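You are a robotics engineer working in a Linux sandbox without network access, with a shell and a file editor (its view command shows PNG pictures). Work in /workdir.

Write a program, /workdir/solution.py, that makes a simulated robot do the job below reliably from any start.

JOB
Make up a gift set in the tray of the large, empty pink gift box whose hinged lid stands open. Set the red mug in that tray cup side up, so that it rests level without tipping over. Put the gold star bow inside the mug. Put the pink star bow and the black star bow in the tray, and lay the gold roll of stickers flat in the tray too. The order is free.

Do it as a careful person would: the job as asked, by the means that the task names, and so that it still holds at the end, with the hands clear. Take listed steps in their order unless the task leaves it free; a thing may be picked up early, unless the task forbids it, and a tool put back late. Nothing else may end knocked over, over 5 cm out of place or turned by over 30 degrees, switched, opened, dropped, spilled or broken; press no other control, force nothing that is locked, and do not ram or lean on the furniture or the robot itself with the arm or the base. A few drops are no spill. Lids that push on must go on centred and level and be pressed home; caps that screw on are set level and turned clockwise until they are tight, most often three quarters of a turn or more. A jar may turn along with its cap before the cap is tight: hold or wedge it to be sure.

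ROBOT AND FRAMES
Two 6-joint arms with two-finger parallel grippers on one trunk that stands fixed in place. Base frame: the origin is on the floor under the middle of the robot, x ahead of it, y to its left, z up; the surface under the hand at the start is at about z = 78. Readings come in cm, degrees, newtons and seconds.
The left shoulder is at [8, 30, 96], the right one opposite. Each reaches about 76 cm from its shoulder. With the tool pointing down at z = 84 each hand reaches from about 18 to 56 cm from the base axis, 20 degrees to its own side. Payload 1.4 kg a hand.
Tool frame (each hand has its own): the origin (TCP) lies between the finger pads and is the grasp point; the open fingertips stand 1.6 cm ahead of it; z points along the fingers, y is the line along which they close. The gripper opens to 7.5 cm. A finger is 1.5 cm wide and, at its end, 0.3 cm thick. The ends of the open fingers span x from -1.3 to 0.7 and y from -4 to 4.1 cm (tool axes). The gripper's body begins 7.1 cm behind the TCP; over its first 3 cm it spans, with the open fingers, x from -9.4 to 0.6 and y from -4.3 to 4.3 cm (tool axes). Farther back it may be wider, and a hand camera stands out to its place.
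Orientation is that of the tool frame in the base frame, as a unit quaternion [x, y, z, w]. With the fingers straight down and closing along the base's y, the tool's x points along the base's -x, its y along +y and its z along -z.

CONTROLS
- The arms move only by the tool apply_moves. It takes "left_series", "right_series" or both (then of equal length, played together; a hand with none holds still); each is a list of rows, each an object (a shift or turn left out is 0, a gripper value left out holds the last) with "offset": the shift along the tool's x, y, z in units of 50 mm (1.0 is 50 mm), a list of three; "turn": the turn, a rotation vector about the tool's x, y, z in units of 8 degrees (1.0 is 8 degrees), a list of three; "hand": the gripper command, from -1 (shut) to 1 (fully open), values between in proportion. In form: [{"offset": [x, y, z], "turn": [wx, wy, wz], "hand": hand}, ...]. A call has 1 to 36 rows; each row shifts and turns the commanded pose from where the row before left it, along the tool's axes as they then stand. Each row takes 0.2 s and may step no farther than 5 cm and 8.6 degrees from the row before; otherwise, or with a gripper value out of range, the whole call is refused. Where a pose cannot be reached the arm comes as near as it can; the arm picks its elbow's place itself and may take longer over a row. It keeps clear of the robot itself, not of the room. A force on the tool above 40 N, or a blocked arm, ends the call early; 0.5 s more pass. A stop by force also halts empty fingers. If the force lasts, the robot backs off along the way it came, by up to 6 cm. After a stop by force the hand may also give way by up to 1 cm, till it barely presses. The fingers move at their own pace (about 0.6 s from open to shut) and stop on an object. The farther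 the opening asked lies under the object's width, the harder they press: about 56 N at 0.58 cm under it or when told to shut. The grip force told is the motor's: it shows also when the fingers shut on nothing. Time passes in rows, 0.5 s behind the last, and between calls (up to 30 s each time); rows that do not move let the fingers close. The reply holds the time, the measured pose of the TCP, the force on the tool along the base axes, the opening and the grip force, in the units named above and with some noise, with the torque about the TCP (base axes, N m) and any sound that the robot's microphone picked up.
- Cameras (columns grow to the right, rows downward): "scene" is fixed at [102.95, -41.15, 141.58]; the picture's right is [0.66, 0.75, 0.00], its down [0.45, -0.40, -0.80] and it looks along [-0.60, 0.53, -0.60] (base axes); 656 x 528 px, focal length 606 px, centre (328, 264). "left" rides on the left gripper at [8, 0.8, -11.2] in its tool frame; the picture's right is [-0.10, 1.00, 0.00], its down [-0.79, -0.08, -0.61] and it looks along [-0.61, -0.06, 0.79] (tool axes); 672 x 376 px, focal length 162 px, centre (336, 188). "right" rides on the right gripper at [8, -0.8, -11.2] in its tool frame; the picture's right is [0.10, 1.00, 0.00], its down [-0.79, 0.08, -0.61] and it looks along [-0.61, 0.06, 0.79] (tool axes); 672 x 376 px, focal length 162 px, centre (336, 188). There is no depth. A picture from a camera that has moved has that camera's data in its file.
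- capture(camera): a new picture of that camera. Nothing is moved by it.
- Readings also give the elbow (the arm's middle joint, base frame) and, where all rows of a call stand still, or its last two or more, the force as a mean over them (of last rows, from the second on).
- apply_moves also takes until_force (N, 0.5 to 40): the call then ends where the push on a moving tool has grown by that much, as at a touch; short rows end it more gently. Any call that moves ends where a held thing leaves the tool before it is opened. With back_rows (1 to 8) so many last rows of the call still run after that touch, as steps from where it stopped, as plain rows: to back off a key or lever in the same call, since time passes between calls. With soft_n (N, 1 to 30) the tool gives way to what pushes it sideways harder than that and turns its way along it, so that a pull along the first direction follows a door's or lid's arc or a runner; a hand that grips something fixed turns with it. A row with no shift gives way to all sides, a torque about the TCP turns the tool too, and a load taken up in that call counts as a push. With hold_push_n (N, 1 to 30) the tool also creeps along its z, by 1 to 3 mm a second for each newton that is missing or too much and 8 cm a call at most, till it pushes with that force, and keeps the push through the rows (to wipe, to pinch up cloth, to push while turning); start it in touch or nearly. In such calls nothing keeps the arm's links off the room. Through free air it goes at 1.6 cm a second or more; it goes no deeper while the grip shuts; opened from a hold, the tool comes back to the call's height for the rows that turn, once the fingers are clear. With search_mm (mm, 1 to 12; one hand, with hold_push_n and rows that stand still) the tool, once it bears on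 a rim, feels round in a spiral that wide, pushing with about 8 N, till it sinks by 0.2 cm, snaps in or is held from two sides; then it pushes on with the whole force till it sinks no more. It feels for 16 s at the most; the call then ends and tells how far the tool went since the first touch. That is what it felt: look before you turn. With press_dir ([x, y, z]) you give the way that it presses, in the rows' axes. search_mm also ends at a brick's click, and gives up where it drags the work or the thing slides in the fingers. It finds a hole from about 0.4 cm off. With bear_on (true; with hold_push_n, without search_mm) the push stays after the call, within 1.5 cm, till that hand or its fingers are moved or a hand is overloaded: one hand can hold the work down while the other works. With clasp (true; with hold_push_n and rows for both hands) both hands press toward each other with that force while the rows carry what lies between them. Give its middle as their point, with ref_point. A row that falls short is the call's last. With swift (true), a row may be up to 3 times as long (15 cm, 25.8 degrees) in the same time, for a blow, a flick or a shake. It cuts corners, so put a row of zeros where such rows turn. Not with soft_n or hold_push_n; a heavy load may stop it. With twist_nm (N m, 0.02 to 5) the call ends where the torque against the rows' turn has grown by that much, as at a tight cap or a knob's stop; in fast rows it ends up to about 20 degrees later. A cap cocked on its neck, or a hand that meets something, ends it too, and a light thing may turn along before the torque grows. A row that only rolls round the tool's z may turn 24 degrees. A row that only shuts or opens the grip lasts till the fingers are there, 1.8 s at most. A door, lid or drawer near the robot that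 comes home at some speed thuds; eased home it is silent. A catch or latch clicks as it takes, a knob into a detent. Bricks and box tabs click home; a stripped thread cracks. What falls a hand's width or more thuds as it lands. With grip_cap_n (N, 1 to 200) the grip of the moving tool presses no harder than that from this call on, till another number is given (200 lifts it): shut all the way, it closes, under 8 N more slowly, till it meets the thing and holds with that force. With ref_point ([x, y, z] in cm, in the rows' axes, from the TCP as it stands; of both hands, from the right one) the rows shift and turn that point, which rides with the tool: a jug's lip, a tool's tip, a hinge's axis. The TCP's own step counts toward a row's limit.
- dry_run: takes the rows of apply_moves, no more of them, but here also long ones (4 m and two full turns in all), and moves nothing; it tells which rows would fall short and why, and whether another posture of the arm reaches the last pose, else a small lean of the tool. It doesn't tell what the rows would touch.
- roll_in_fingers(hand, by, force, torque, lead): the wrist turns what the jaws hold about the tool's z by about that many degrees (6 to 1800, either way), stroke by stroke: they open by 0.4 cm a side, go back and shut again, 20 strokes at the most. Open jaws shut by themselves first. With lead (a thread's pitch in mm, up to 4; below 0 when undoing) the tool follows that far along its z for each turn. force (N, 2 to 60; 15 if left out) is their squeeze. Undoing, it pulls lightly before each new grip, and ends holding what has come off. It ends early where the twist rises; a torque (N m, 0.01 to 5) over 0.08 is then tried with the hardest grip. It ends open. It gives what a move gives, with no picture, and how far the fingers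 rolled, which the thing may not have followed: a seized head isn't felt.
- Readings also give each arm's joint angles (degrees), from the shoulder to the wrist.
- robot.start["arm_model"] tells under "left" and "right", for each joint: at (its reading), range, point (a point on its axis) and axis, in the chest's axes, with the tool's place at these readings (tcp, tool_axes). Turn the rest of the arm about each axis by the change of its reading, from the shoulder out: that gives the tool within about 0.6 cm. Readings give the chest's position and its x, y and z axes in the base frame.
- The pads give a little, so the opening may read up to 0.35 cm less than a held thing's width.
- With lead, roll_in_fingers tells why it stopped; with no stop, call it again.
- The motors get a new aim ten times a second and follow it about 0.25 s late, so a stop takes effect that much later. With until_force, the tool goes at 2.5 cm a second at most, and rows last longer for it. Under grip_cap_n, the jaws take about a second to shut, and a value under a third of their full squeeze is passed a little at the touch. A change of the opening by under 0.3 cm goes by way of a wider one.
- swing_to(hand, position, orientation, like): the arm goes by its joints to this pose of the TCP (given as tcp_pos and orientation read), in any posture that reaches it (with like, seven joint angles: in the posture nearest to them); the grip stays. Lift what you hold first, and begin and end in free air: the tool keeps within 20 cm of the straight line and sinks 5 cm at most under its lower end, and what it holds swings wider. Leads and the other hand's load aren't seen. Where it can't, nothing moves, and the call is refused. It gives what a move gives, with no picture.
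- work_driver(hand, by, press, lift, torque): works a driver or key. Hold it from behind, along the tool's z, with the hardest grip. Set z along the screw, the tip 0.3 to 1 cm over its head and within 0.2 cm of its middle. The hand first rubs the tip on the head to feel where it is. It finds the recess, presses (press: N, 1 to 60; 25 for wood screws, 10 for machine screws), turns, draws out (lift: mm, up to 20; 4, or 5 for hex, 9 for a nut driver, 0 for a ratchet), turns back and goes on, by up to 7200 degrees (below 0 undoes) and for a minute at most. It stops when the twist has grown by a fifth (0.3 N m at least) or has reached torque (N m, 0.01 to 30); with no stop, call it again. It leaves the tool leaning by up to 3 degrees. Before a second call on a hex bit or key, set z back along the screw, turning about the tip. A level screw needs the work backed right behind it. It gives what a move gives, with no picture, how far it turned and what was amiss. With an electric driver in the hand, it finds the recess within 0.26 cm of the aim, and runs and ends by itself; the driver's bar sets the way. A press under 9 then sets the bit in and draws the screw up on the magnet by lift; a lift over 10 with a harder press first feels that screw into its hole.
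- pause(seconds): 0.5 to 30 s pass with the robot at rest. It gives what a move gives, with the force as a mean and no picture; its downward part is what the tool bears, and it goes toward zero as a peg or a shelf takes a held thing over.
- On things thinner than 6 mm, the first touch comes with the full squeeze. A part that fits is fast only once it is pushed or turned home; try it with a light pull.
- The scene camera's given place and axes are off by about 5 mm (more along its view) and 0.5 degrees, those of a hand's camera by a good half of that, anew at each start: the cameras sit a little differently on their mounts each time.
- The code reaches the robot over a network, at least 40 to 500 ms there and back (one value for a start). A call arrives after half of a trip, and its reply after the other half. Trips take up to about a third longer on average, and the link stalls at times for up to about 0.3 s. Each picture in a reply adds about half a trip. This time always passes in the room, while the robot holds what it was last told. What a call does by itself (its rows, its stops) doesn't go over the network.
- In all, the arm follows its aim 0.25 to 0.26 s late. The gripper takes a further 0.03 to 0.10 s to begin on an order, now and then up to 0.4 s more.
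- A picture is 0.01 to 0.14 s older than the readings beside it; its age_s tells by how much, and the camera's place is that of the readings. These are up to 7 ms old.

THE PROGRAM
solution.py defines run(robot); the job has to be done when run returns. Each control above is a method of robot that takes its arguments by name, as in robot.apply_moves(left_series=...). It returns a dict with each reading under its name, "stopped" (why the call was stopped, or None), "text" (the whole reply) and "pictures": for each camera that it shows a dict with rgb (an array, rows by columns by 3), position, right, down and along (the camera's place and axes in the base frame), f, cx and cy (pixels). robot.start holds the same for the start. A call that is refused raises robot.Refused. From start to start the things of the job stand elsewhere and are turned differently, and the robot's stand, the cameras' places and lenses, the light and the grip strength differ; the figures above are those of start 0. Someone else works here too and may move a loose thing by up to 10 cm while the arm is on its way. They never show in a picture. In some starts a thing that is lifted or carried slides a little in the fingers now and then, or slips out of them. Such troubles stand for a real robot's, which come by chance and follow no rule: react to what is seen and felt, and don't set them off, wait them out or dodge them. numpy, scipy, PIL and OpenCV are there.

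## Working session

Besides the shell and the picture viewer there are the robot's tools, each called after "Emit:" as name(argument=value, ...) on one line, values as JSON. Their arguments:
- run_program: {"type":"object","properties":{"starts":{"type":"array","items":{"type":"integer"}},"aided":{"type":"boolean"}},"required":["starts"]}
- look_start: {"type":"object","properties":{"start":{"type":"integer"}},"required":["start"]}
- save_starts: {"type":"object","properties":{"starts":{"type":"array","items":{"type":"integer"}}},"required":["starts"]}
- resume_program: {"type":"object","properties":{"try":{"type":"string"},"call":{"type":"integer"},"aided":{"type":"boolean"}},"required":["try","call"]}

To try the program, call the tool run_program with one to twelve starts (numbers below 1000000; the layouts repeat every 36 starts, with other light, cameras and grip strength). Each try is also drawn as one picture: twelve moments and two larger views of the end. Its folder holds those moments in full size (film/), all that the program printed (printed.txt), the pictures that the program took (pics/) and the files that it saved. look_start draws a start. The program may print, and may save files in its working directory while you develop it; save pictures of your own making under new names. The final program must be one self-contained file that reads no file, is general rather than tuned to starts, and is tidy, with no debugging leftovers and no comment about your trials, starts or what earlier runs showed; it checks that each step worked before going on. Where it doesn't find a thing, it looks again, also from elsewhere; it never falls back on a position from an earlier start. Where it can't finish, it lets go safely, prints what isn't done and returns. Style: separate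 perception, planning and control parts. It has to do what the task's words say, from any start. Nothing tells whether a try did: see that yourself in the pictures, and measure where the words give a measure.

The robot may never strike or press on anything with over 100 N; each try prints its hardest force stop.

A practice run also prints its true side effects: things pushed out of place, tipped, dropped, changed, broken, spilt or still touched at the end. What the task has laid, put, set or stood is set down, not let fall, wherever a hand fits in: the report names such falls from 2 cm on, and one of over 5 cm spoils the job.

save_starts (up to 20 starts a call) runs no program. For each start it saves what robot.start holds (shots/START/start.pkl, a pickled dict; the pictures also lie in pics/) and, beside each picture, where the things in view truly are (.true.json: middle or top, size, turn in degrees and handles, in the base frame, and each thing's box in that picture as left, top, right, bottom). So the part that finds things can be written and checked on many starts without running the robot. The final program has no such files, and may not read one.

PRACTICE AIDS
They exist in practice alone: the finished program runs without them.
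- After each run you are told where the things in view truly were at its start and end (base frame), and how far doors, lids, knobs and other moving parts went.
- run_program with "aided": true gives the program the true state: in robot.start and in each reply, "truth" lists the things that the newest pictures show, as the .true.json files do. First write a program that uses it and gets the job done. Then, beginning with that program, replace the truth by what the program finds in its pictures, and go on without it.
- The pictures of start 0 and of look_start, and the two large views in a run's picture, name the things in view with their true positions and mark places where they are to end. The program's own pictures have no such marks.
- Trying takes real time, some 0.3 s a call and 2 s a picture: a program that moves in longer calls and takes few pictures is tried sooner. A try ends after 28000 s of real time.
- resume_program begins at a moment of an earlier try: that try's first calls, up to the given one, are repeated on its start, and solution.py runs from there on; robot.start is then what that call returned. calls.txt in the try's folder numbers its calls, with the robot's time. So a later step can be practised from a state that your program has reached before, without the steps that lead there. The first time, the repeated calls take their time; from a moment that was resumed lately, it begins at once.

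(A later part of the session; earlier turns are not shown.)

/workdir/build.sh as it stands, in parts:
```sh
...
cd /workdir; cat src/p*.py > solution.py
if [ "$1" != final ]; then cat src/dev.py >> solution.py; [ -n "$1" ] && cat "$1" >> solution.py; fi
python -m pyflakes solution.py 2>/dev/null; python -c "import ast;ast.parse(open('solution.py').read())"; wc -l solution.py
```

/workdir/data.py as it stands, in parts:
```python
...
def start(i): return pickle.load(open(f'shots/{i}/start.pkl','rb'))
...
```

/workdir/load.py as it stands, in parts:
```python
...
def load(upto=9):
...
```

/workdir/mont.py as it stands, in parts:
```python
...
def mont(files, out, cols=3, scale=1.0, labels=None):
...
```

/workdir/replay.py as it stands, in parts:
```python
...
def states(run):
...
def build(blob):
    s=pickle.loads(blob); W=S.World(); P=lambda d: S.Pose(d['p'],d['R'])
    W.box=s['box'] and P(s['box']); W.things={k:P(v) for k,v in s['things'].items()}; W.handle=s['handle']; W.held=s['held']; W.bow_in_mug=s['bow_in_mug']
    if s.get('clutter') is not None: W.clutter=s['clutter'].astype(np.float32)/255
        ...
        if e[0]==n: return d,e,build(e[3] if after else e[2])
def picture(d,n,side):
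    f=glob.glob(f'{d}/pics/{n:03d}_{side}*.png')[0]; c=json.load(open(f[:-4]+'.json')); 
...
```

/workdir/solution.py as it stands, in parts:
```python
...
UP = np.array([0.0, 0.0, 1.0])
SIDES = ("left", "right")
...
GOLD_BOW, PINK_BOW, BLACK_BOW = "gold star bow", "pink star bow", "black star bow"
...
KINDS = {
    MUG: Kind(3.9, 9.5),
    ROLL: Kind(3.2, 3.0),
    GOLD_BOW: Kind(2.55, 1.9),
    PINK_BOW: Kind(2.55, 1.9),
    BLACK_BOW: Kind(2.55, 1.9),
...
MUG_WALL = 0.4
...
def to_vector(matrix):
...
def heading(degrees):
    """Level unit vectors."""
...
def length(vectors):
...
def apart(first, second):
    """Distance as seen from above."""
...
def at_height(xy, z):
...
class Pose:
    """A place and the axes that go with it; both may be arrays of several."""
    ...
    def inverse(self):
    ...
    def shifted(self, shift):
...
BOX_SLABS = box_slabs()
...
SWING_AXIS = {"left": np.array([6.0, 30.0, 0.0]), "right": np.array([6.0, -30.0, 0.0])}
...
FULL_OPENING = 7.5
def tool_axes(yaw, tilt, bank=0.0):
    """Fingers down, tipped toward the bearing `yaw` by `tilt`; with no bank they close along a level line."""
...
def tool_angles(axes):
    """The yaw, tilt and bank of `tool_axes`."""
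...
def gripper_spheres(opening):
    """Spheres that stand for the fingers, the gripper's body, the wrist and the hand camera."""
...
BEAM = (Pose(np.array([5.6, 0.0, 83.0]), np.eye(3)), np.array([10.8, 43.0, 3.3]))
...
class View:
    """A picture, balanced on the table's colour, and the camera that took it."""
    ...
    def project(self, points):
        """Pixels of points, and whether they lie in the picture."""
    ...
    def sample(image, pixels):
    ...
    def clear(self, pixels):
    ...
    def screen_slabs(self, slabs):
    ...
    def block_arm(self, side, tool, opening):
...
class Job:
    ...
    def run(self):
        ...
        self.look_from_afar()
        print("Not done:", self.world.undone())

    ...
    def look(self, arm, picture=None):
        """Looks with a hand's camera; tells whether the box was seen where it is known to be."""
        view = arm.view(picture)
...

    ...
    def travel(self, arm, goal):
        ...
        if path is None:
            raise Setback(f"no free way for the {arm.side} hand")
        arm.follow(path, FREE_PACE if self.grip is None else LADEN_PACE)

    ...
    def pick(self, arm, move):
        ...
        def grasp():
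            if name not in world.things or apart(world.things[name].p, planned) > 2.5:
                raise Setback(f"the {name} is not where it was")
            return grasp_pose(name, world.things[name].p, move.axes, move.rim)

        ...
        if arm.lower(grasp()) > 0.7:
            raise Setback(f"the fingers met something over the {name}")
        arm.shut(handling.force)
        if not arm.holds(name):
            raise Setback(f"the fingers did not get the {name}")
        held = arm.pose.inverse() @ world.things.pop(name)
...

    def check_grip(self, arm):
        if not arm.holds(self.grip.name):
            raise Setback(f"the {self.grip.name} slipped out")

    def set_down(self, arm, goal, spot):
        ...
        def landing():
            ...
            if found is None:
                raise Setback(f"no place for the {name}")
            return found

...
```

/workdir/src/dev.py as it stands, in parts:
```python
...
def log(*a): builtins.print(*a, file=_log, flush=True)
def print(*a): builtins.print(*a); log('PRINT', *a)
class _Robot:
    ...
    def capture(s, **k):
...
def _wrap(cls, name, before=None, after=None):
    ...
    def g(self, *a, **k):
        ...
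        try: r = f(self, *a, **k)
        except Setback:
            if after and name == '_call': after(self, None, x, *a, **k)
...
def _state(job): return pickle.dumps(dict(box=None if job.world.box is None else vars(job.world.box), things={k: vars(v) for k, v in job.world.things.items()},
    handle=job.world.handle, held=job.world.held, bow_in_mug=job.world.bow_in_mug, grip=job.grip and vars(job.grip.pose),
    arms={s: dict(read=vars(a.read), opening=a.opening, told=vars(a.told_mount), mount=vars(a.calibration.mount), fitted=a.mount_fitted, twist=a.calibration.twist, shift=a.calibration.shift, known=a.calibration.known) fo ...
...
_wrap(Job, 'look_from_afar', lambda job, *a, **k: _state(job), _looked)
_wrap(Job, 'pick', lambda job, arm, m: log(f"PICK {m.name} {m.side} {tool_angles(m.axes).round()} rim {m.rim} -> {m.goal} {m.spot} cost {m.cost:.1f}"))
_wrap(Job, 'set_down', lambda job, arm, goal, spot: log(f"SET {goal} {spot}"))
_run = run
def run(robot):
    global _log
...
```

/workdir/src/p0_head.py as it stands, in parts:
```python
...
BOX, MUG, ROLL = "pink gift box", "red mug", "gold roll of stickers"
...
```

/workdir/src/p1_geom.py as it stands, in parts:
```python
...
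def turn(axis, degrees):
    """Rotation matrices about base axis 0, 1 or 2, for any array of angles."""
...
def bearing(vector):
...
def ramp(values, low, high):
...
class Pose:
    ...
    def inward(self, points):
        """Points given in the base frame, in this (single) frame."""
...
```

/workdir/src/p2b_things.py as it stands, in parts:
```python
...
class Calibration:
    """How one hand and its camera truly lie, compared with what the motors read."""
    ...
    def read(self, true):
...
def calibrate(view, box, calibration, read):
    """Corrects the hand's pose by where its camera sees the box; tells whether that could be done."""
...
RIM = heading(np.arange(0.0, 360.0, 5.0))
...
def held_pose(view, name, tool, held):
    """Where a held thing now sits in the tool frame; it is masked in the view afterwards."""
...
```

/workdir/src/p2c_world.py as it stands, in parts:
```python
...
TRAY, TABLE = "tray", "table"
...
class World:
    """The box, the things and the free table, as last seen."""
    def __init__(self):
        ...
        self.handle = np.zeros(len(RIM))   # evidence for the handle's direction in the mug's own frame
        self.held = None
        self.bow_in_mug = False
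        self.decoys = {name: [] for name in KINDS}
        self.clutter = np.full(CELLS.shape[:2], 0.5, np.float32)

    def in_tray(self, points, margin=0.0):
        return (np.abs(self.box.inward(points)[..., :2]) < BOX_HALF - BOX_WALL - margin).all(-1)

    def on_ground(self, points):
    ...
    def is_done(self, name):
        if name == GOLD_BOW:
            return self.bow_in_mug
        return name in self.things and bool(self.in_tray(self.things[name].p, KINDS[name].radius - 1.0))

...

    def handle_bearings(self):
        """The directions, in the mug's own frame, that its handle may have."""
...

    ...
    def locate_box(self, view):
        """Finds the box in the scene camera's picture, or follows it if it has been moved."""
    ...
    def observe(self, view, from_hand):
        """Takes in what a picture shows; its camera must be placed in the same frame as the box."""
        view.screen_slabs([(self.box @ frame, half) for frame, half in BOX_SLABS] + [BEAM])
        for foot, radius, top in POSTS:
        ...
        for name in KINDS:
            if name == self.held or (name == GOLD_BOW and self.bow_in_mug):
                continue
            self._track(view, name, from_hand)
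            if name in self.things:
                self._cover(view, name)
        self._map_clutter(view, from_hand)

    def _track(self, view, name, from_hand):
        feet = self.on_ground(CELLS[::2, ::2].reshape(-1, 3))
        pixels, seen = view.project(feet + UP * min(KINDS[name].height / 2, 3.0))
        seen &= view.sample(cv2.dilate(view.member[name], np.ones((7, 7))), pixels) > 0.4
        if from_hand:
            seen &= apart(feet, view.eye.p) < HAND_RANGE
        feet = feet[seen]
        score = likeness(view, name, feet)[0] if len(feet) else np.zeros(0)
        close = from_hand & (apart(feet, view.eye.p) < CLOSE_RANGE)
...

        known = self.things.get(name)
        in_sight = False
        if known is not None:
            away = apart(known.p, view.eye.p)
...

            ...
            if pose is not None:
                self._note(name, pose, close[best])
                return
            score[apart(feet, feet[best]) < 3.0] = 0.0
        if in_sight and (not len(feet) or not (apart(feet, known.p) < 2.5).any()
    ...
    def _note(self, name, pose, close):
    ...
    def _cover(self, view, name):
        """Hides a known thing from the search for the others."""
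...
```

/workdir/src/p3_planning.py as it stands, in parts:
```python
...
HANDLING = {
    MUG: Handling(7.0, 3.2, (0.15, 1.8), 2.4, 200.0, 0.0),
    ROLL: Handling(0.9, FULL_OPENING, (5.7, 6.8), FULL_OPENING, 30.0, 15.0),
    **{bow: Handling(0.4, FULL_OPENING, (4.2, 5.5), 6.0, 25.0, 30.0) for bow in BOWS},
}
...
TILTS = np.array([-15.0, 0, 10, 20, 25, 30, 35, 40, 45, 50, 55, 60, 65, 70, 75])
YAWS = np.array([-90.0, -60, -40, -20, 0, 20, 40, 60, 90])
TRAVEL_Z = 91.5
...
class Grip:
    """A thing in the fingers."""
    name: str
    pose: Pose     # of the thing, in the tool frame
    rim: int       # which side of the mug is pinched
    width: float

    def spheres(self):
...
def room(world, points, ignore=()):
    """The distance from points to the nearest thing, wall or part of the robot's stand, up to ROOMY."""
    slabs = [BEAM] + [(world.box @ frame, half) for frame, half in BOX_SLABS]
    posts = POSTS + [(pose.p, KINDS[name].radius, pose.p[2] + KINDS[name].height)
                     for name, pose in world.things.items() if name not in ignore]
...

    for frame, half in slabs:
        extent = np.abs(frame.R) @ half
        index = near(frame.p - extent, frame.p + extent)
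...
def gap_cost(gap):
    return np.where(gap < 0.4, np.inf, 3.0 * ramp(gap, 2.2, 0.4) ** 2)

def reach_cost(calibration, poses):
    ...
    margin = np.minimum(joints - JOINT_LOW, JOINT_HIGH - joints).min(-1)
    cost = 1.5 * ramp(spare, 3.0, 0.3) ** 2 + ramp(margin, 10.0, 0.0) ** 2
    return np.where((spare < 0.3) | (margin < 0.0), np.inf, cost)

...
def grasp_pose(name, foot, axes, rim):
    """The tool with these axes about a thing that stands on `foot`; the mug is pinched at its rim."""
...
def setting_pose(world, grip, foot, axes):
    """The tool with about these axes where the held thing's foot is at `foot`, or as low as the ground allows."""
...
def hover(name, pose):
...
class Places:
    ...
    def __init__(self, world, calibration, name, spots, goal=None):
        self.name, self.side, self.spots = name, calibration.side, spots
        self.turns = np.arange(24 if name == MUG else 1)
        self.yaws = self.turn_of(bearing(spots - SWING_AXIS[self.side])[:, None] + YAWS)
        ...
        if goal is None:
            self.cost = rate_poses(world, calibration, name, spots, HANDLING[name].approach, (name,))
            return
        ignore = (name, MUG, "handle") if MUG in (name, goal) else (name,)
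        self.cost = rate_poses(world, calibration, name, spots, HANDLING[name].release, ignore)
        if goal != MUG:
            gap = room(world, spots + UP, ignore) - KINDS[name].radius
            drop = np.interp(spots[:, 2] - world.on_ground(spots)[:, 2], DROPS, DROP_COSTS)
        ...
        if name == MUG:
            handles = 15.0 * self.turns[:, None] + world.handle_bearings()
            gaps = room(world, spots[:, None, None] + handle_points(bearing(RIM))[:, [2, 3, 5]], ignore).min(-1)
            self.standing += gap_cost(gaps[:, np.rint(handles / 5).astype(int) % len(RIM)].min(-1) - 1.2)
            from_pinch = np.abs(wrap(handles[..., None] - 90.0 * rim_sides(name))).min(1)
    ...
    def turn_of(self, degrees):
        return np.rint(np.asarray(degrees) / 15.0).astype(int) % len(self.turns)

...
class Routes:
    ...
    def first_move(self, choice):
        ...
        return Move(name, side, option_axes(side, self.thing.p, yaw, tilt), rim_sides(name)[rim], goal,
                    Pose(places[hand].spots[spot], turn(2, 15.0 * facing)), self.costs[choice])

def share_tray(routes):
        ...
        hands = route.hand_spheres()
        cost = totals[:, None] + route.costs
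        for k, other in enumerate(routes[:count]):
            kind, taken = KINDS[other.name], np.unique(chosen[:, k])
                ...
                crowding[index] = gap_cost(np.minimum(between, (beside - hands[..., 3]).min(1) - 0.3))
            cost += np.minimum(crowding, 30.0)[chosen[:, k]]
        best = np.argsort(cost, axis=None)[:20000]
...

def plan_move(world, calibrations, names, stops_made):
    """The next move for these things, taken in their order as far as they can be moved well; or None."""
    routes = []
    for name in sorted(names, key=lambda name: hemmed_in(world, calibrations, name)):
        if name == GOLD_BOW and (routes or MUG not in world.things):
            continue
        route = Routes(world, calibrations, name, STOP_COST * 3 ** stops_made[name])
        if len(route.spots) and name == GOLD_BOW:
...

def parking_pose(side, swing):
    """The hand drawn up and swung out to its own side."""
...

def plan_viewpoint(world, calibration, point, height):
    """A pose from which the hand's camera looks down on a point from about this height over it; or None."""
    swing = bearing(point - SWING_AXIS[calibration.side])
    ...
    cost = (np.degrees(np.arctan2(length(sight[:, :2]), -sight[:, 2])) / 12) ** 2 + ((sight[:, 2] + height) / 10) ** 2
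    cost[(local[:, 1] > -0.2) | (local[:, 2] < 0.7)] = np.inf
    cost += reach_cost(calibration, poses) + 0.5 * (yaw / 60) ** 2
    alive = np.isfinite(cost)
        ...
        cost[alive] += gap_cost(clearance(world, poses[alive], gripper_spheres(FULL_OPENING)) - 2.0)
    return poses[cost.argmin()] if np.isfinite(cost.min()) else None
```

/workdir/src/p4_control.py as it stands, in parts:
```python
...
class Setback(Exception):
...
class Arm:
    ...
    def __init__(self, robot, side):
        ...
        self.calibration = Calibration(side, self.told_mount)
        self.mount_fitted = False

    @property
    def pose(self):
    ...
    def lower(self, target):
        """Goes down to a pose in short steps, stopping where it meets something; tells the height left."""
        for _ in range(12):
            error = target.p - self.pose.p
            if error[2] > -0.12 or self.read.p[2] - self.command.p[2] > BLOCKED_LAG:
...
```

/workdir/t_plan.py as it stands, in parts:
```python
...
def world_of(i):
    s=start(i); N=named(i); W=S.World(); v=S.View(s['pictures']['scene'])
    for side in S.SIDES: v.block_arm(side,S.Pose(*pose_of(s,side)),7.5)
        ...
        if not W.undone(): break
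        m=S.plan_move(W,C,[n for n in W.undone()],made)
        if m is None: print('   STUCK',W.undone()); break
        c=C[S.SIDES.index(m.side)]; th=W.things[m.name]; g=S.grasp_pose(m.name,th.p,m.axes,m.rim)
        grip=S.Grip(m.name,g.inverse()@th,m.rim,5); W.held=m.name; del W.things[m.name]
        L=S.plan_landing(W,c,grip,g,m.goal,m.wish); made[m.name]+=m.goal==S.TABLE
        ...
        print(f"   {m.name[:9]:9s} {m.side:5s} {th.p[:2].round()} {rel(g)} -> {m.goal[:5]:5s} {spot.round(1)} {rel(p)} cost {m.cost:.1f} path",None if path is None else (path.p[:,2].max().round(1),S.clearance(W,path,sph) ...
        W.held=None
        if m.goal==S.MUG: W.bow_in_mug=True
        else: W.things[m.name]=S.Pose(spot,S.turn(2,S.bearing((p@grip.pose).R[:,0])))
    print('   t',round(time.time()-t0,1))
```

```bash
cd /workdir && python - <<'EOF'
p='src/p3_planning.py'; s=open(p).read()
s=s.replace("self.turns = np.arange(24 if name == MUG else 1)","self.turns = np.arange(len(RIM) if name == MUG else 1)")
s=s.replace("handles = 15.0 * self.turns[:, None] + world.handle_bearings()","handles = bearing(RIM)[:, None] + world.handle_bearings()")
s=s.replace("self.standing += gap_cost(gaps[:, np.rint(handles / 5).astype(int) % len(RIM)].min(-1) - 1.2)","self.standing += gap_cost(gaps[:, self.turn_of(handles)].min(-1) - 1.0)")
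s=s.replace("np.rint(np.asarray(degrees) / 15.0)","np.rint(np.asarray(degrees) * len(RIM) / 360.0)")
s=s.replace("turn(2, 15.0 * facing)","turn(2, bearing(RIM[facing]))")
s=s.replace("    return np.where(gap < 0.4, np.inf, 3.0 * ramp(gap, 2.2, 0.4) ** 2)","    return np.where(gap < 0.1, np.inf, 3.0 * ramp(gap, 2.2, 0.4) ** 2 + 20.0 * ramp(gap, 0.5, 0.1))")
s=s.replace("""    cost = 1.5 * ramp(spare, 3.0, 0.3) ** 2 + ramp(margin, 10.0, 0.0) ** 2
    return np.where((spare < 0.3) | (margin < 0.0), np.inf, cost)""","""    cost = 1.5 * ramp(spare, 3.0, 0.3) ** 2 + 5.0 * ramp(spare, 0.4, 0.1) + ramp(margin, 10.0, 0.0) ** 2
    return np.where((spare < 0.1) | (margin < 0.0), np.inf, cost)""")
s=s.replace("cost = totals[:, None] + route.costs\n","cost = totals[:, None] + route.costs + 0.05 * route.costs ** 2\n")
s=s.replace("cost += np.minimum(crowding, 30.0)[chosen[:, k]]","cost += np.minimum(crowding, 60.0)[chosen[:, k]]")
open(p,'w').write(s)
EOF
cat > /tmp/a.py <<'EOF'
import sys; sys.path.insert(0,'/workdir')
from t_plan import *
W,_,_=world_of(int(sys.argv[1])); C=[S.Calibration(s) for s in S.SIDES]
for n in (S.ROLL,S.BLACK_BOW):
    R=S.Routes(W,C,n,1.5); L=W.box.inward(R.spots); c=R.costs; A=W.box.inward(S.goal_spots(W,n,S.TRAY))
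    xs=np.unique(L[:,0].round(2)); ys=np.unique(A[:,1].round(2))[::-1]; print(n,(ys+W.box.p[1]).round(0))
    for z in np.unique(L[:,2].round(2))[:2]:
        for x in xs:
            row=[min(c[(abs(L[:,0]-x)<.1)&(abs(L[:,1]-y)<.1)&(abs(L[:,2]-z)<.1)],default=999) for y in ys]
            if min(row)<99: print(z,round(W.box.p[0]+x,1),' '.join('  . ' if v>99 else f'{v:4.1f}' for v in row))
EOF
python /tmp/a.py 15; python t_plan.py 15 30 2 | cut -c1-100
```

```text
gold roll of stickers [-31. -33. -34. -35. -37. -38. -40. -41. -43. -44. -45. -47. -48. -50. -51. -53. -54. -55. -57.]
0.3 70.3   .    .  12.9 17.2 21.3 25.1   .    .    .    .    .    .    .    .    .    .    .    .    . 
0.3 71.8   .    .   3.9  4.0  4.1  4.3  4.4  4.6  4.9  5.3  8.4 17.0   .    .    .    .    .    .    . 
0.3 73.3   .   5.2  3.9  3.5  3.6  3.7  3.9  4.1  4.3  4.6  4.9  5.2  9.1 23.1 26.1   .    .    .    . 
0.3 74.8   .  22.4  5.0  5.1  5.6  6.1  6.9  7.9  9.0 10.3 11.8 13.3 14.9   .    .    .    .    .    . 
1.6 68.8   .  26.0  8.5 11.8 16.3 20.9   .    .    .    .    .    .    .    .    .    .    .    .    . 
1.6 70.3   .  25.2  4.3  4.5  4.7  5.0  5.3  5.7  8.4 20.5 16.9 13.2 12.0 24.9 23.0 22.7 22.0   .    . 
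1.6 71.8   .   5.8  4.5  3.7  3.8  4.0  4.2  4.4  4.7  5.0  5.8  6.1  6.3  9.4 11.7 10.9  7.6   .    . 
1.6 73.3   .   5.4  4.8  3.6  3.7  3.7  3.8  4.0  4.1  4.3  4.6  5.0  5.5  5.8  6.1  6.4  9.0 27.5   . 
1.6 74.8   .   6.8  5.3  4.7  4.8  4.9  5.0  5.1  5.3  5.5  5.8  6.1  7.6 11.7 12.0 12.3 13.0   .    . 
1.6 76.2   .    .  23.4 23.6 23.9 24.5 27.1 30.3   .    .    .    .    .    .    .    .    .    .    . 
black star bow [-30. -32. -33. -35. -36. -38. -39. -40. -42. -43. -45. -46. -48. -49. -50. -52. -53. -55. -56. -58.]
0.3 71.1   .    .   4.2  4.3  5.1  6.9  9.0   .    .    .    .    .    .    .    .    .    .    .    .    . 
0.3 72.6   .    .   3.3  3.4  3.6  3.8  4.0  4.2  6.6   .    .    .    .    .    .    .    .    .    .    . 
0.3 74.0   .   7.1  3.4  3.2  3.3  3.4  3.5  3.7  3.9  4.1  8.0   .    .    .    .    .    .    .    .    . 
1.6 69.6   .    .   5.0  8.6 12.9 17.0 20.9 24.8   .    .    .    .    .    .    .    .    .    .    .    . 
1.6 71.1   .  19.9  3.9  4.1  4.3  4.5  4.7  4.9  5.2  5.5  7.3  9.7 12.0 16.8 25.8 24.2   .    .    .    . 
1.6 72.6   .   5.1  3.7  3.4  3.5  3.6  3.8  4.0  4.2  4.3  4.5  4.7  5.0  5.3  7.5 17.2 20.5 25.3 27.6   . 
1.6 74.0   .   4.6  4.3  3.4  3.5  3.5  3.7  3.8  4.0  4.1  4.3  4.5  4.7  5.0  5.4  9.3   .    .    .    . 
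1.6 75.5   .    .  13.3 13.5 14.0 14.8 15.9 17.1 18.6 20.4 23.6   .    .    .    .    .    .    .    .    . 
15 {'red mu': 0.6, 'gold r': 1.5, 'gold s': 1.3, 'pink s': 1.5, 'black ': 2.1} 2 -4.0 1.0
   gold star right [52.  4.] [-20  45] -> red m [ 74.9 -16.   87.5] [ 0 60] cost 2.3 path (np.float6
   gold roll right [ 48. -52.] [41 45] -> tray  [ 73.2 -45.3  79.6] [ 0 50] cost 4.6 path (np.float6
   pink star right [ 56. -17.] [ 0 40] -> tray  [ 74.3 -37.5  78.3] [ 0 50] cost 3.5 path (np.float6
   black sta right [ 37. -24.] [ 0 35] -> tray  [ 70.  -33.1  79.6] [ 0 40] cost 6.6 path (np.float6
   red mug   right [ 75. -16.] [-17  65] -> tray  [ 72.1 -54.6  78.3] [-17  65] cost 3.7 path (np.fl
   t 17.5
30 {'red mu': 1.0, 'gold r': 0.7, 'gold s': 0.9, 'pink s': 0.7, 'black ': 0.6} 3 -4.0 6.0
   gold star left  [43. 27.] [-20  40] -> red m [72.8 21.6 87.5] [ 0 55] cost 1.6 path (np.float64(9
   gold roll right [ 53. -22.] [-20  45] -> tray  [ 73.3 -12.4  79.6] [ 0 55] cost 5.1 path (np.floa
   pink star right [48.  7.] [ 0 40] -> tray  [ 73.6 -26.   78.3] [-20  50] cost 4.4 path (np.float6
   black sta right [35. 13.] [ 0 35] -> tray  [ 70.9 -20.2  79.6] [-20  45] cost 6.8 path (np.float6
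   red mug   left  [73. 22.] [17 55] -> table [24.  9. 78.] [-46  55] cost 6.4 path (np.float64(91.5
   red mug   right [24.  9.] [25 65] -> tray  [71.4 -3.  78.3] [-17  65] cost 3.0 path (np.float64(1
   t 17.1
2 {'red mu': 0.4, 'gold r': 1.2, 'gold s': 1.3, 'pink s': 1.3, 'black ': 2.0} 30 -177.0 178.0
   gold star left  [45. 25.] [-20  35] -> red m [67.2 27.1 87.5] [ 0 40] cost 0.8 path (np.float64(9
   gold roll right [ 53. -21.] [ 0 40] -> tray  [ 69.4 -18.9  78.3] [-20  45] cost 2.5 path (np.floa
   pink star right [49. 12.] [-20  40] -> tray  [69.1 -6.8 78.3] [-20  50] cost 3.4 path (np.float64
   black sta right [28. 20.] [20 30] -> tray  [ 64.5 -12.3  79.6] [-20  35] cost 4.4 path (np.float6
   red mug   left  [67. 27.] [43 65] -> tray  [67.9  1.9 78.3] [-38  65] cost 3.7 path (np.float64(1
   t 20.4
```

```bash
cd /workdir && ls runs/008_start0/pics | grep png | tr '\n' ' '; grep -E "^(LOOK|PICK|SET)" runs/008_start0/log.txt | cut -c1-40 | head -20; cat mont.py; cat runs/008_start0/calls.txt | head -12
```

```text
000_left.png 000_right.png 000_scene.png 005_left.png 008_left.png 020_left.png 022_left.png 036_left.png 039_left.png 040_scene.png 045_right.png 048_right.png 062_right.png 064_right.png 073_right.png 074_scene.png 078_right.png 080_right.png 098_right.png 100_right.png 109_right.png 110_scene.png 114_right.png 116_right.png 132_right.png 134_right.png 144_right.png 145_scene.png 150_left.png 152_left.png 165_left.png 166_left.png LOOK [0] scene None | red mu[58.4 21.9] 
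LOOK [0] left True twist [ 0.8 -1.   2.2
LOOK [0] right True twist [1.8 2.  0.9] 
PICK gold star bow left [21. 30. -0.] ri
LOOK [4] left True twist [ 1.  -1.3  2. 
LOOK [6] left True twist [ 0.9 -1.5  1.8
SET red mug [58.41 21.9  87.5 ]
LOOK [16] left True twist [ 1.2 -0.9  2.
LOOK [18] left True twist [ 1.3 -0.8  2.
LOOK [30] left True twist [ 1.3 -1.   1.
LOOK [32] left True twist [ 1.1 -0.6  2.
LOOK [33] scene None | red mu[58.7 21.7]
PICK gold roll of stickers right [-4. 35
LOOK [37] right True twist [2.1 1.2 1. ]
LOOK [39] right True twist [2.3 0.8 0.8]
SET tray [66.66 -9.61 78.2 ]
LOOK [51] right True twist [1.9 1.  1. ]
LOOK [53] right True twist [2.6 1.7 1. ]
LOOK [61] right True twist [2.  1.2 1.1]
LOOK [62] scene None | red mu[58.7 21.7]
import sys, cv2, numpy as np
def mont(files, out, cols=3, scale=1.0, labels=None):
    ims=[]
    for i,f in enumerate(files):
        im=cv2.imread(f) if isinstance(f,str) else f.copy()
        if scale!=1: im=cv2.resize(im,None,fx=scale,fy=scale,interpolation=cv2.INTER_AREA if scale<1 else cv2.INTER_CUBIC)
        if labels: cv2.putText(im,str(labels[i]),(5,20),0,0.7,(0,255,0),2)
        ims.append(im)
    h=max(i.shape[0] for i in ims); w=max(i.shape[1] for i in ims)
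    rows=(len(ims)+cols-1)//cols
    M=np.zeros((rows*h,cols*w,3),np.uint8)
    for k,im in enumerate(ims):
        r,c=divmod(k,cols); M[r*h:r*h+im.shape[0],c*w:c*w+im.shape[1]]=im
    cv2.imwrite(out,M)
1 6.4 s apply_moves
2 7.2 s apply_moves
3 9.4 s apply_moves
4 9.4 s capture
5 11.6 s apply_moves
6 11.7 s capture
7 13.3 s apply_moves
8 14.2 s apply_moves
9 15.0 s apply_moves
10 15.9 s apply_moves
11 18.1 s apply_moves
12 18.9 s apply_moves
```

```bash
cd /workdir && python - <<'EOF'
from mont import mont
d='runs/008_start0/pics/'
mont([d+f for f in ('020_left.png','022_left.png','036_left.png','039_left.png','152_left.png','165_left.png')],'v/m.png',cols=2)
EOF
```

```text
(no output)
```

View /workdir/v/m.png

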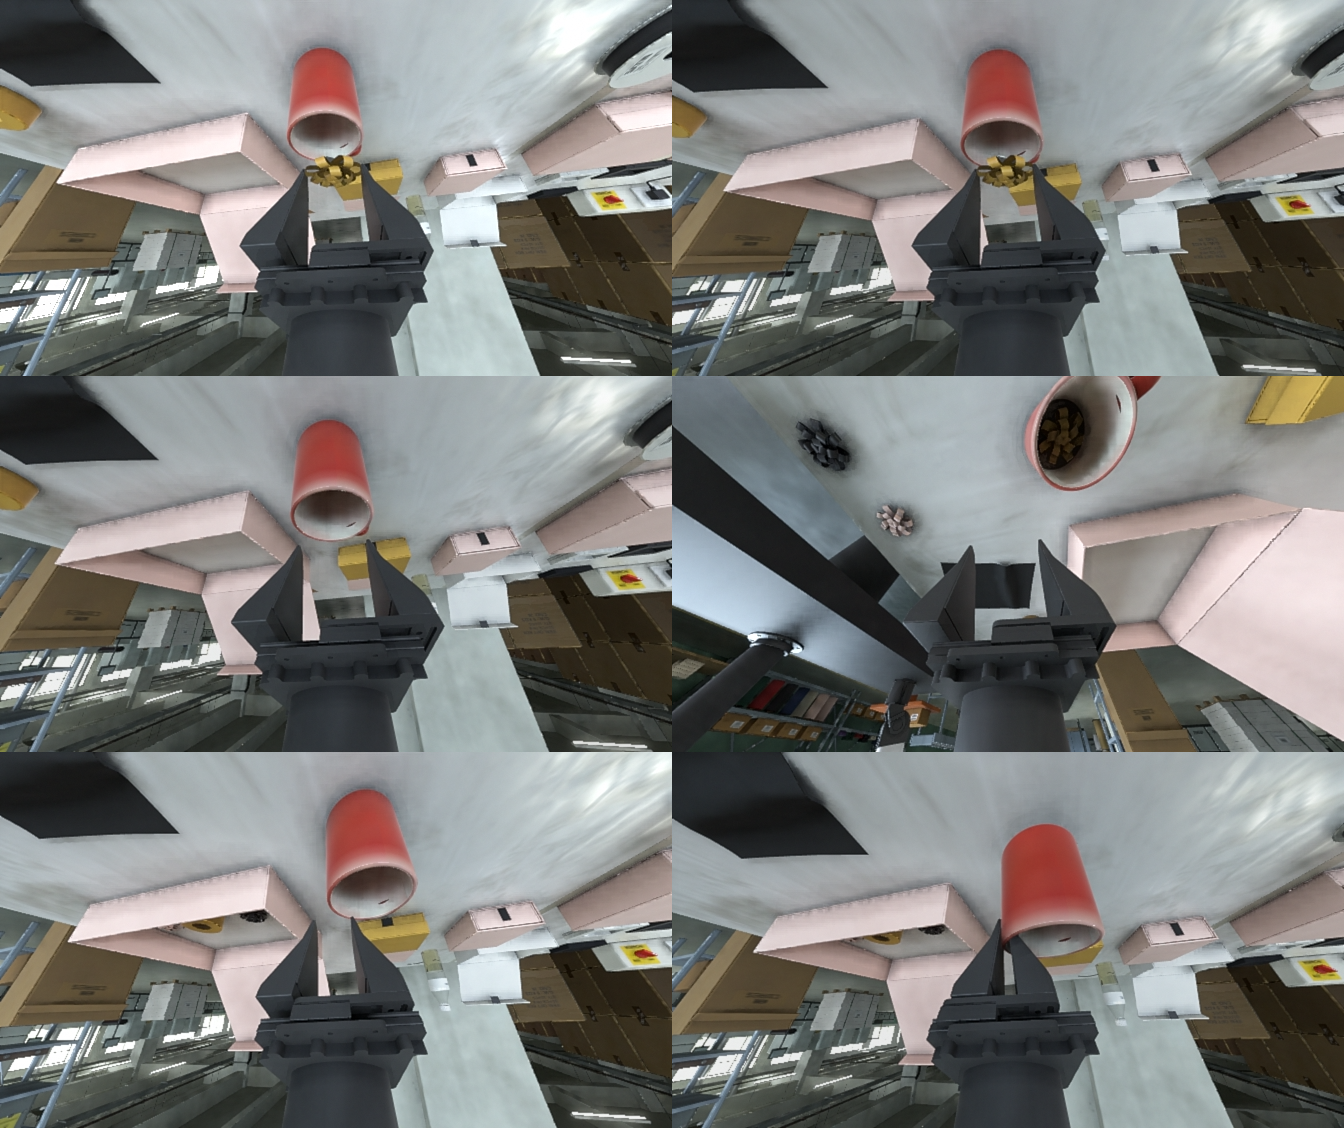

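```bash
cd /workdir && cat > src/p5_job.py <<'EOF'


# ======================================================================================
# The job
# ======================================================================================

MOST_STEPS = 36
MOST_SEARCHES = 4
MOST_MISSES = 3
PARKING_SWINGS = (45.0, 80.0)
LOOKOUTS = [(swing, radius) for radius in (30.0, 46.0) for swing in (-15.0, -55.0, 25.0)]


class Job:
    def __init__(self, robot):
        self.robot = robot
        self.world = World()
        self.arms = {side: Arm(robot, side) for side in SIDES}
        self.grip = None
        self.searches = 0

    def run(self):
        pictures = self.robot.start["pictures"]
        self.look_from_afar(pictures["scene"])
        for side, arm in self.arms.items():
            self.look(arm, pictures[side])
        for _ in range(MOST_STEPS):
            try:
                if not self.step():
                    break
            except Setback as setback:
                print("Setback:", setback)
                self.recover()
        for arm in self.arms.values():
            self.attempt(self.park, arm)
        undone = self.world.undone()
        print("Not done: " + ", ".join(undone) if undone else "The gift set is made up.")

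    def step(self):
        """Does the next thing that is due; tells whether there is any use in going on."""
        world = self.world
        if not world.undone():
            self.inspect()
            return bool(world.undone())
        if world.missing() and self.searches == 0:
            self.search()
        move = None
        if world.box is not None:
            for arm in self.arms.values():
                self.find_bearings(arm)
            move = plan_move(world, [arm.calibration for arm in self.arms.values()])
        if move is None:
            self.search()
            return self.searches <= MOST_SEARCHES
        arm = self.arms[move.side]
        self.make_way(arm)
        self.pick(arm, move)
        self.set_down(arm, move.goal, move.wish)
        self.look_from_afar()
        if move.goal == MUG:
            self.look_into_mug()
        return True

    @staticmethod
    def attempt(action, *arguments):
        """Tells whether an action that the job can do without went through."""
        try:
            action(*arguments)
        except Setback as setback:
            print("Setback:", setback)
            return False
        return True

    # ---- Looking ---------------------------------------------------------------------

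    def look_from_afar(self, picture=None):
        view = View(picture or self.robot.capture(camera="scene")["pictures"]["scene"])
        for side, arm in self.arms.items():
            view.block_arm(side, arm.pose, arm.opening)
        self.world.locate_box(view)
        if self.world.box is not None:
            self.world.observe(view, from_hand=False)

    def look(self, arm, picture=None):
        """Looks with a hand's camera; tells whether the box was seen where it is known to be."""
        world, view = self.world, arm.view(picture)
        if self.grip is not None:
            self.grip.pose = held_pose(view, self.grip.name, arm.pose, self.grip.pose)
        if world.box is None:
            world.locate_box(view)
        sure = world.box is not None and calibrate(view, world.box, arm.calibration, arm.read)
        if arm.calibration.known:
            world.observe(view, from_hand=True)
        return sure

    def find_bearings(self, arm):
        """Shows the box and the open fingers to the hand's camera until both have been fitted."""
        toward = np.clip(bearing(self.world.box.p - SWING_AXIS[arm.side]), -35.0, 35.0)
        for swing, yaw in ((0.0, 0.0), (-20.0, 35.0), (20.0, -35.0))[arm.bearing_looks:]:
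            if arm.calibration.known and arm.mount_fitted:
                return
            arm.bearing_looks += 1
            self.visit(arm, raised_pose(arm.side, toward + swing, 42.0, yaw, 35.0))

    def visit(self, arm, pose):
        """Looks from a pose, if the hand can get there."""
        self.make_way(arm)
        if pose is not None and self.attempt(self.travel, arm, pose):
            self.look(arm)

    def clear_view(self, swing):
        for arm in self.arms.values():
            self.attempt(self.park, arm, swing)
        self.look_from_afar()

    def search(self):
        """Looks for what is missing: from afar with the arms drawn aside, then all over with the hands."""
        self.searches += 1
        for swing in PARKING_SWINGS:
            self.clear_view(swing)
            if not self.world.missing():
                return
        for side, arm in self.arms.items():
            for swing, radius in LOOKOUTS:
                self.visit(arm, raised_pose(side, outward(side, swing), radius, 0.0, radius - 30.0))
                if not self.world.missing():
                    return

    def look_at(self, point, height):
        """Looks down on a point with the hand that gets the better view of it."""
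        views = [plan_viewpoint(self.world, arm.calibration, point, height) for arm in self.arms.values()]
        best = int(np.argmin([cost for cost, _ in views]))
        if np.isfinite(views[best][0]):
            self.visit(self.arms[SIDES[best]], views[best][1])

    def look_into_mug(self):
        if MUG in self.world.things and not self.world.bow_seen_in_mug:
            self.look_at(self.world.things[MUG].p + 2.0 * UP, 22.0)

    def inspect(self):
        """Checks that all is where it belongs, with the hands clear."""
        world = self.world
        self.look_into_mug()
        self.clear_view(PARKING_SWINGS[0])
        for name in list(world.unseen):
            if name in world.unseen and name in world.things:
                self.look_at(world.things[name].p, 22.0)

    # ---- Moving ----------------------------------------------------------------------

    def travel(self, arm, goal):
        spheres = gripper_spheres(arm.opening)
        if self.grip is not None:
            spheres = np.vstack([spheres, self.grip.spheres()])
        paths = plan_journey(self.world, arm.calibration, arm.pose, goal, spheres)
        if not paths:
            raise Setback(f"no free way for the {arm.side} hand")
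        for path in paths:
            arm.follow(path, FREE_PACE if self.grip is None else LADEN_PACE)

    def park(self, arm, swing=PARKING_SWINGS[0]):
        goal = raised_pose(arm.side, outward(arm.side, swing), 36.0, 0.0, 20.0)
        if length(goal.p - arm.pose.p) > 5.0:
            self.travel(arm, goal)

    def make_way(self, arm):
        for other in self.arms.values():
            if other is not arm:
                self.park(other)

    def pick(self, arm, move):
        world, name, handling = self.world, move.name, HANDLING[move.name]
        planned = world.things[name].p

        def grasp():
            if name not in world.things or apart(world.things[name].p, planned) > 2.0:
                raise Setback(f"the {name} is not where it was")
            return grasp_pose(name, world.things[name].p, move.axes, move.rim)

        arm.open(handling.approach)
        world.misses.append((name, planned, move.axes))
        top = above(world, arm.side, name, grasp(), planned)
        self.travel(arm, top)
        self.look(arm)
        arm.go(hover(name, grasp()))
        for _ in range(3):
            self.look(arm)
            off = apart(grasp().p, arm.pose.p)
            arm.settle(hover(name, grasp()))
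            if off < 0.7:
                break
        if arm.lower(grasp()) > 0.7:
            raise Setback(f"the fingers met something over the {name}")
        arm.shut(handling.force)
        if not arm.holds(name):
            raise Setback(f"the fingers did not get the {name}")
        world.misses.pop()
        held = arm.pose.inverse() @ world.take(name)
        held.p[1] = -move.rim * (KINDS[MUG].radius - MUG_WALL / 2)
        self.grip = Grip(name, arm.side, held, move.rim)
        arm.go(hover(name, arm.pose), FINE_PACE)
        arm.go(top)

    def check_grip(self, arm):
        if not arm.holds(self.grip.name):
            raise Setback(f"the {self.grip.name} slipped out")

    def set_down(self, arm, goal, wish):
        world, grip, name = self.world, self.grip, self.grip.name

        def landing():
            self.check_grip(arm)
            if goal == MUG and MUG not in world.things:
                raise Setback(f"the {MUG} is not where it was")
            found = plan_landing(world, arm.calibration, grip, arm.pose, goal, wish)
            if found is None:
                raise Setback(f"no place for the {name}")
            return found

        if name == MUG:
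            self.look(arm)
        spot, pose = landing()
        for _ in range(3):
            top = above(world, arm.side, name, pose, spot)
            self.travel(arm, top)
            if not self.look(arm) and goal == TRAY:
                self.look_from_afar()
                self.look(arm)
            spot, pose = landing()
            new_top = above(world, arm.side, name, pose, spot)
            if apart(new_top.p, arm.pose.p) < 1.5 and length(to_vector(new_top.R.T @ top.R)) < 12.0:
                break
        else:
            raise Setback(f"the place for the {name} keeps changing")
        arm.go(pose.shifted(2.0 * UP))
        if MUG in (name, goal):
            self.look(arm)
            spot = landing()[0] if goal == MUG else spot
            pose = setting_pose(world, grip, spot, pose.R)
        arm.settle(pose.shifted(2.0 * UP), 0.15 if goal == MUG else 0.25)
        self.check_grip(arm)
        if arm.lower(pose.shifted(-UP * (0.5 if name == MUG else 0.0))) > 1.5:
            raise Setback(f"the {name} met something on its way down")
        self.let_go(arm, goal)
        arm.go(new_top)
        self.look(arm)

    def let_go(self, arm, goal):
        name, placed = self.grip.name, arm.pose @ self.grip.pose
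        arm.open(HANDLING[name].release)
        self.grip = None
        self.world.put(name, placed, goal)
        arm.go(hover(name, arm.pose), FINE_PACE)

    def recover(self):
        """Gets both hands empty and clear of things, and sees how things stand."""
        for arm in self.arms.values():
            if self.grip is not None and self.grip.side == arm.side:
                self.attempt(self.unload, arm)
            elif arm.squeeze > 4.0:
                self.attempt(arm.open, min(arm.opening + 2.0, FULL_OPENING))
            self.attempt(self.rise, arm)
        self.world.drop_phantoms(MOST_MISSES)
        self.look_from_afar()

    def rise(self, arm):
        if arm.pose.p[2] < TRAVEL_Z - 1.0:
            arm.go(Pose(at_height(arm.pose.p, TRAVEL_Z), arm.pose.R))

    def unload(self, arm):
        """Sets what is held on bare table or, failing that, down where the hand is."""
        self.attempt(self.rise, arm)
        if arm.holds(self.grip.name):
            self.attempt(self.set_down, arm, TABLE, None)
        if self.grip is not None and arm.holds(self.grip.name):
            foot = self.world.on_ground((arm.pose @ self.grip.pose).p)
            self.attempt(arm.lower, setting_pose(self.world, self.grip, foot, arm.pose.R))
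            self.let_go(arm, TABLE)
        elif self.grip is not None:
            self.world.lose(self.grip.name, arm.pose.p)
            self.grip = None
            self.searches = 0


def run(robot):
    Job(robot).run()
EOF
python - <<'EOF'
p='src/p3_planning.py'; s=open(p).read()
s=s.replace("""    name: str
    pose: Pose     # of the thing, in the tool frame
    rim: int       # which side of the mug is pinched
    width: float
""","""    name: str
    side: str
    pose: Pose   # of the thing, in the tool frame
    rim: int     # which side of the mug is pinched
""")
s=s.replace("    slabs = [BEAM] + [(world.box @ frame, half) for frame, half in BOX_SLABS]\n","")
s=s.replace("    for frame, half in slabs:\n        extent","    for frame, half in world.slabs():\n        extent")
s=s.replace("""            self.cost = rate_poses(world, calibration, name, spots, HANDLING[name].approach, (name,))
            return
""","""            self.cost = rate_poses(world, calibration, name, spots, HANDLING[name].approach, (name,))
            axes = tool_axes(bearing(spots[0] - SWING_AXIS[self.side]) + YAWS[:, None], TILTS)
            for missed in world.missed_axes(name):
                self.cost += 5.0 * ramp((axes * missed).sum((-2, -1)), 2.5, 3.0)[..., None]
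            return
""")
s=s.replace("def plan_move(world, calibrations, names, stops_made):\n    \"\"\"The next move for these things, taken in their order as far as they can be moved well; or None.\"\"\"\n    routes = []\n",
 "def plan_move(world, calibrations):\n    \"\"\"The next move, with the things taken in their order as far as they can be moved well; or None.\"\"\"\n    names, routes = [name for name in world.undone() if name in world.things], []\n")
s=s.replace("3 ** stops_made[name]","3 ** world.stops_made[name]")
a=s.index("def parking_pose("); b=s.index("def plan_viewpoint(")
s=s[:a]+'''def plan_journey(world, calibration, start, goal, spheres):
    """One free way to a raised pose, or two by way of a pose high in front of the shoulder; or none."""
    path = plan_travel(world, calibration, start, goal, spheres)
    if path is not None:
        return [path]
    via = raised_pose(calibration.side, 0.0, 36.0, 0.0, tool_angles(start.R)[1]).shifted(4.0 * UP)
    paths = [plan_travel(world, calibration, *ends, spheres) for ends in ((start, via), (via, goal))]
    return [] if any(path is None for path in paths) else paths


def outward(side, swing):
    """A swing counted away from the robot's middle, as a bearing."""
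    return swing if side == "left" else -swing


def raised_pose(side, swing, radius, yaw, tilt):
    """The hand well over all things, at a bearing and a distance from its shoulder."""
    return Pose(at_height(SWING_AXIS[side] + radius * heading(swing), 97.0), tool_axes(swing + yaw, tilt))


'''+s[b:]
s=s.replace('''    """A pose from which the hand's camera looks down on a point from about this height over it; or None."""''','''    """The cost and the pose of having the hand's camera look down on a point from about this height over it."""''')
s=s.replace("    return poses[cost.argmin()] if np.isfinite(cost.min()) else None","    return cost.min(), poses[cost.argmin()]")
s=s.replace("    cost[(local[:, 1] > -0.2) | (local[:, 2] < 0.7)] = np.inf\n","    cost[(local[:, 1] > -0.2) | (local[:, 2] < 0.74) | (cost > 12.0)] = np.inf\n")
open(p,'w').write(s)

p='src/p2c_world.py'; s=open(p).read()
s=s.replace("""        self.held = None
        self.bow_in_mug = False
        self.decoys = {name: [] for name in KINDS}
""","""        self.held = None
        self.unseen = set()                # things that have been put down and not been seen since
        self.bow_let_go = None             # where the gold bow may have left the mug unnoticed
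        self.bow_seen_in_mug = False
        self.decoys = {name: [] for name in KINDS}
        self.misses = []                   # grasps that failed: name, place, tool axes
        self.stops_made = dict.fromkeys(KINDS, 0)
""")
s=s.replace("""    def in_tray(self, points, margin=0.0):
""","""    def slabs(self):
        return [BEAM] + [(self.box @ frame, half) for frame, half in BOX_SLABS if self.box is not None]

    def in_tray(self, points, margin=0.0):
""")
s=s.replace("            return self.bow_in_mug\n","            return self.bow_let_go is not None and name not in self.things\n")
s=s.replace("""    def handle_bearings(self):""","""    def missing(self):
        return [name for name in self.undone() if name not in self.things]

    def take(self, name):
        self.held = name
        if name == GOLD_BOW:
            self.bow_let_go = None
        return self.things.pop(name)

    def put(self, name, pose, goal):
        self.held = None
        if goal == MUG:
            self.bow_let_go = pose.p
            return
        self.things[name] = Pose(self.on_ground(pose.p), turn(2, bearing(pose.R[:, 0])))
        self.unseen.add(name)
        self.stops_made[name] += goal == TABLE

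    def lose(self, name, place):
        self.held = None
        self.decoys[name].clear()
        if name == MUG and self.bow_let_go is not None:
            self.bow_let_go, self.bow_seen_in_mug = place, False

    def missed_axes(self, name):
        return [axes for other, place, axes in self.misses if other == name and apart(place, self.things[name].p) < 2.0]

    def drop_phantoms(self, most_misses):
        \"\"\"Stops believing in things that the fingers keep missing.\"\"\"
        for name in list(self.things):
            if len(self.missed_axes(name)) >= most_misses:
                self.decoys[name].append(self.things.pop(name).p)

    def handle_bearings(self):""")
s=s.replace("view.screen_slabs([(self.box @ frame, half) for frame, half in BOX_SLABS] + [BEAM])","view.screen_slabs(self.slabs())")
s=s.replace("""            if name == self.held or (name == GOLD_BOW and self.bow_in_mug):
                continue
            self._track(view, name, from_hand)
            if name in self.things:
                self._cover(view, name)
""","""            if name == self.held or (name == GOLD_BOW and self.bow_seen_in_mug):
                continue
            seen = self._track(view, name, from_hand)
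            if name == MUG and seen and from_hand and self.bow_let_go is not None:
                self._check_mug(view)
            if name in self.things:
                self._cover(view, name)
""")
s=s.replace("""    def _track(self, view, name, from_hand):
""","""    def _check_mug(self, view):
        gold = gold_in_mug(view, self.things[MUG])
        if gold is not None and gold > 0.3:
            self.bow_seen_in_mug = True
            self.things.pop(GOLD_BOW, None)
        elif gold is not None and gold < 0.05 and not self.bow_seen_in_mug:
            self.bow_let_go = None

    def _track(self, view, name, from_hand):
        \"\"\"Finds, follows or loses one thing; tells whether it was seen.\"\"\"
""")
s=s.replace("""        feet = feet[seen]
        score = likeness""","""        if name == GOLD_BOW and self.bow_let_go is not None:
            seen &= apart(feet, self.bow_let_go) < 25.0
        feet = feet[seen]
        score = likeness""")
s=s.replace("""                self._note(name, pose, close[best])
                return
""","""                self._note(name, pose, close[best])
                return True
""")
s=s.replace("""            if from_hand:
                self.decoys[name].append(known.p)
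""","""            if from_hand:
                self.decoys[name].append(known.p)
        return False
""")
s=s.replace("""        known = self.things.get(name)
        if known is None or apart(pose.p, known.p) > 2.5:""","""        known = self.things.get(name)
        self.unseen.discard(name)
        if known is None or apart(pose.p, known.p) > 2.5:""")
open(p,'w').write(s)

p='src/p2b_things.py'; s=open(p).read()
s+='''

def gold_in_mug(view, mug):
    """How much of the mug's floor is covered with gold ribbon (None if too little of it shows)."""
    points = mug.outward(np.vstack([at_height(radius * RIM[::3], 2.2) for radius in (0.8, 1.5, 2.2)]))
    sight = view.eye.p - points
    mouth = points + sight * (KINDS[MUG].height - 2.2) / np.maximum(sight[:, 2:], 0.1)
    pixels = view.project(points)[0]
    shown = (apart(mouth, mug.p) < KINDS[MUG].radius - 1.0) & view.clear(pixels)
    if shown.mean() < 0.25:
        return None
    return view.sample(ramp(view.yellowness, 0.25, 0.45) * view.ruffled, pixels[shown]).mean()
'''
open(p,'w').write(s)

p='src/p4_control.py'; s=open(p).read()
s=s.replace("        self.mount_fitted = False\n","        self.mount_fitted = False\n        self.bearing_looks = 0\n")
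s=s.replace("        for _ in range(12):\n            error = target.p","        for _ in range(20):\n            error = target.p")
open(p,'w').write(s)

p='src/dev.py'; s=open(p).read()
s=s.replace("bow_in_mug=job.world.bow_in_mug,","bow_let_go=job.world.bow_let_go, bow_seen=job.world.bow_seen_in_mug, clutter=(job.world.clutter*255).astype(np.uint8),")
s=s.replace("{m.spot}","{m.wish.p}").replace("""lambda job, arm, goal, spot: log(f"SET {goal} {spot}")""","""lambda job, arm, goal, wish: log(f"SET {goal} {wish and wish.p}")""")
s=s.replace("_run = run\n","""_gim = gold_in_mug
def gold_in_mug(view, mug):
    g = _gim(view, mug)
    if g is not None: log('GOLD', round(float(g), 2))
    return g
for _n in ('search', 'inspect', 'recover', 'look_into_mug'): _wrap(Job, _n, lambda job, _n=_n: log(_n.upper(), job.world.missing(), job.world.unseen))
_run = run
""")
open(p,'w').write(s)
p='replay.py'; s=open(p).read()
s=s.replace("W.bow_in_mug=s['bow_in_mug']","W.bow_let_go=s['bow_let_go']; W.bow_seen_in_mug=s['bow_seen']")
a=s.index("def picture(")
s=s[:a]+'''def pic_file(d,n,side):
    st=pickle.load(open(d+'/states.pkl','rb'))
    if n==0: return f'{d}/pics/000_{side}.png'
    k=[e[0] for e in st if e[0]>0].index(n)
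    return [f for f in sorted(glob.glob(f'{d}/pics/*.png'),key=lambda f:int(f.split('/')[-1].split('_')[0])) if '/000_' not in f][k]
def picture(d,n,side):
    f=pic_file(d,n,side); c=json.load(open(f[:-4]+'.json'))
    c['rgb']=np.array(Image.open(f).convert('RGB')); return c
'''
open(p,'w').write(s)
p='t_plan.py'; s=open(p).read()
s=s.replace("S.plan_move(W,C,[n for n in W.undone()],made)","S.plan_move(W,C)").replace("S.Grip(m.name,g.inverse()@th,m.rim,5); W.held=m.name; del W.things[m.name]","S.Grip(m.name,m.side,g.inverse()@th,m.rim); W.take(m.name)")
s=s.replace("""        W.held=None
        if m.goal==S.MUG: W.bow_in_mug=True
        else: W.things[m.name]=S.Pose(spot,S.turn(2,S.bearing((p@grip.pose).R[:,0])))""","        W.put(m.name,p@grip.pose,m.goal)")
open(p,'w').write(s)
EOF
cat runs/008_start0/pics/039_left.json | head -c 600; ./build.sh; python -m pyflakes solution.py 2>&1 | head; python t_plan.py 3 | cut -c1-100
```

```text
{"position": [52.43, 22.04, 104.01], "right": [0.961, -0.2747, 0.0322], "down": [-0.2371, -0.7584, 0.6072], "along": [-0.1424, -0.5912, -0.7939], "f": 162.1, "cx": 336.0, "cy": 188.0, "age_s": 0.109}1935 solution.py
python3.13: No module named pyflakes
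3 {'red mu': 0.4, 'gold r': 0.5, 'gold s': 0.6, 'pink s': 0.5, 'black ': 1.1} 3 -2.0 8.0
   gold star left  [49. 20.] [-20  45] -> red m [75.9 14.  87.5] [ 0 65] cost 2.7 path (np.float64(9
   gold roll right [ 43. -22.] [-41  45] -> tray  [ 73.3 -12.4  79.6] [ 0 55] cost 5.3 path (np.floa
   pink star right [49.  7.] [ 0 40] -> tray  [ 73.6 -26.   78.3] [-20  50] cost 4.6 path (np.float6
   black sta right [37. 20.] [20 35] -> tray  [ 70.9 -20.2  79.6] [-20  45] cost 6.7 path (np.float6
   red mug   left  [76. 14.] [-3 65] -> table [57. 12. 78.] [16 65] cost 8.2 path (np.float64(91.5),
   red mug   right [57. 12.] [23 70] -> tray  [74.4 -3.1 78.3] [-17  70] cost 5.0 path (np.float64(9
   t 15.0
```

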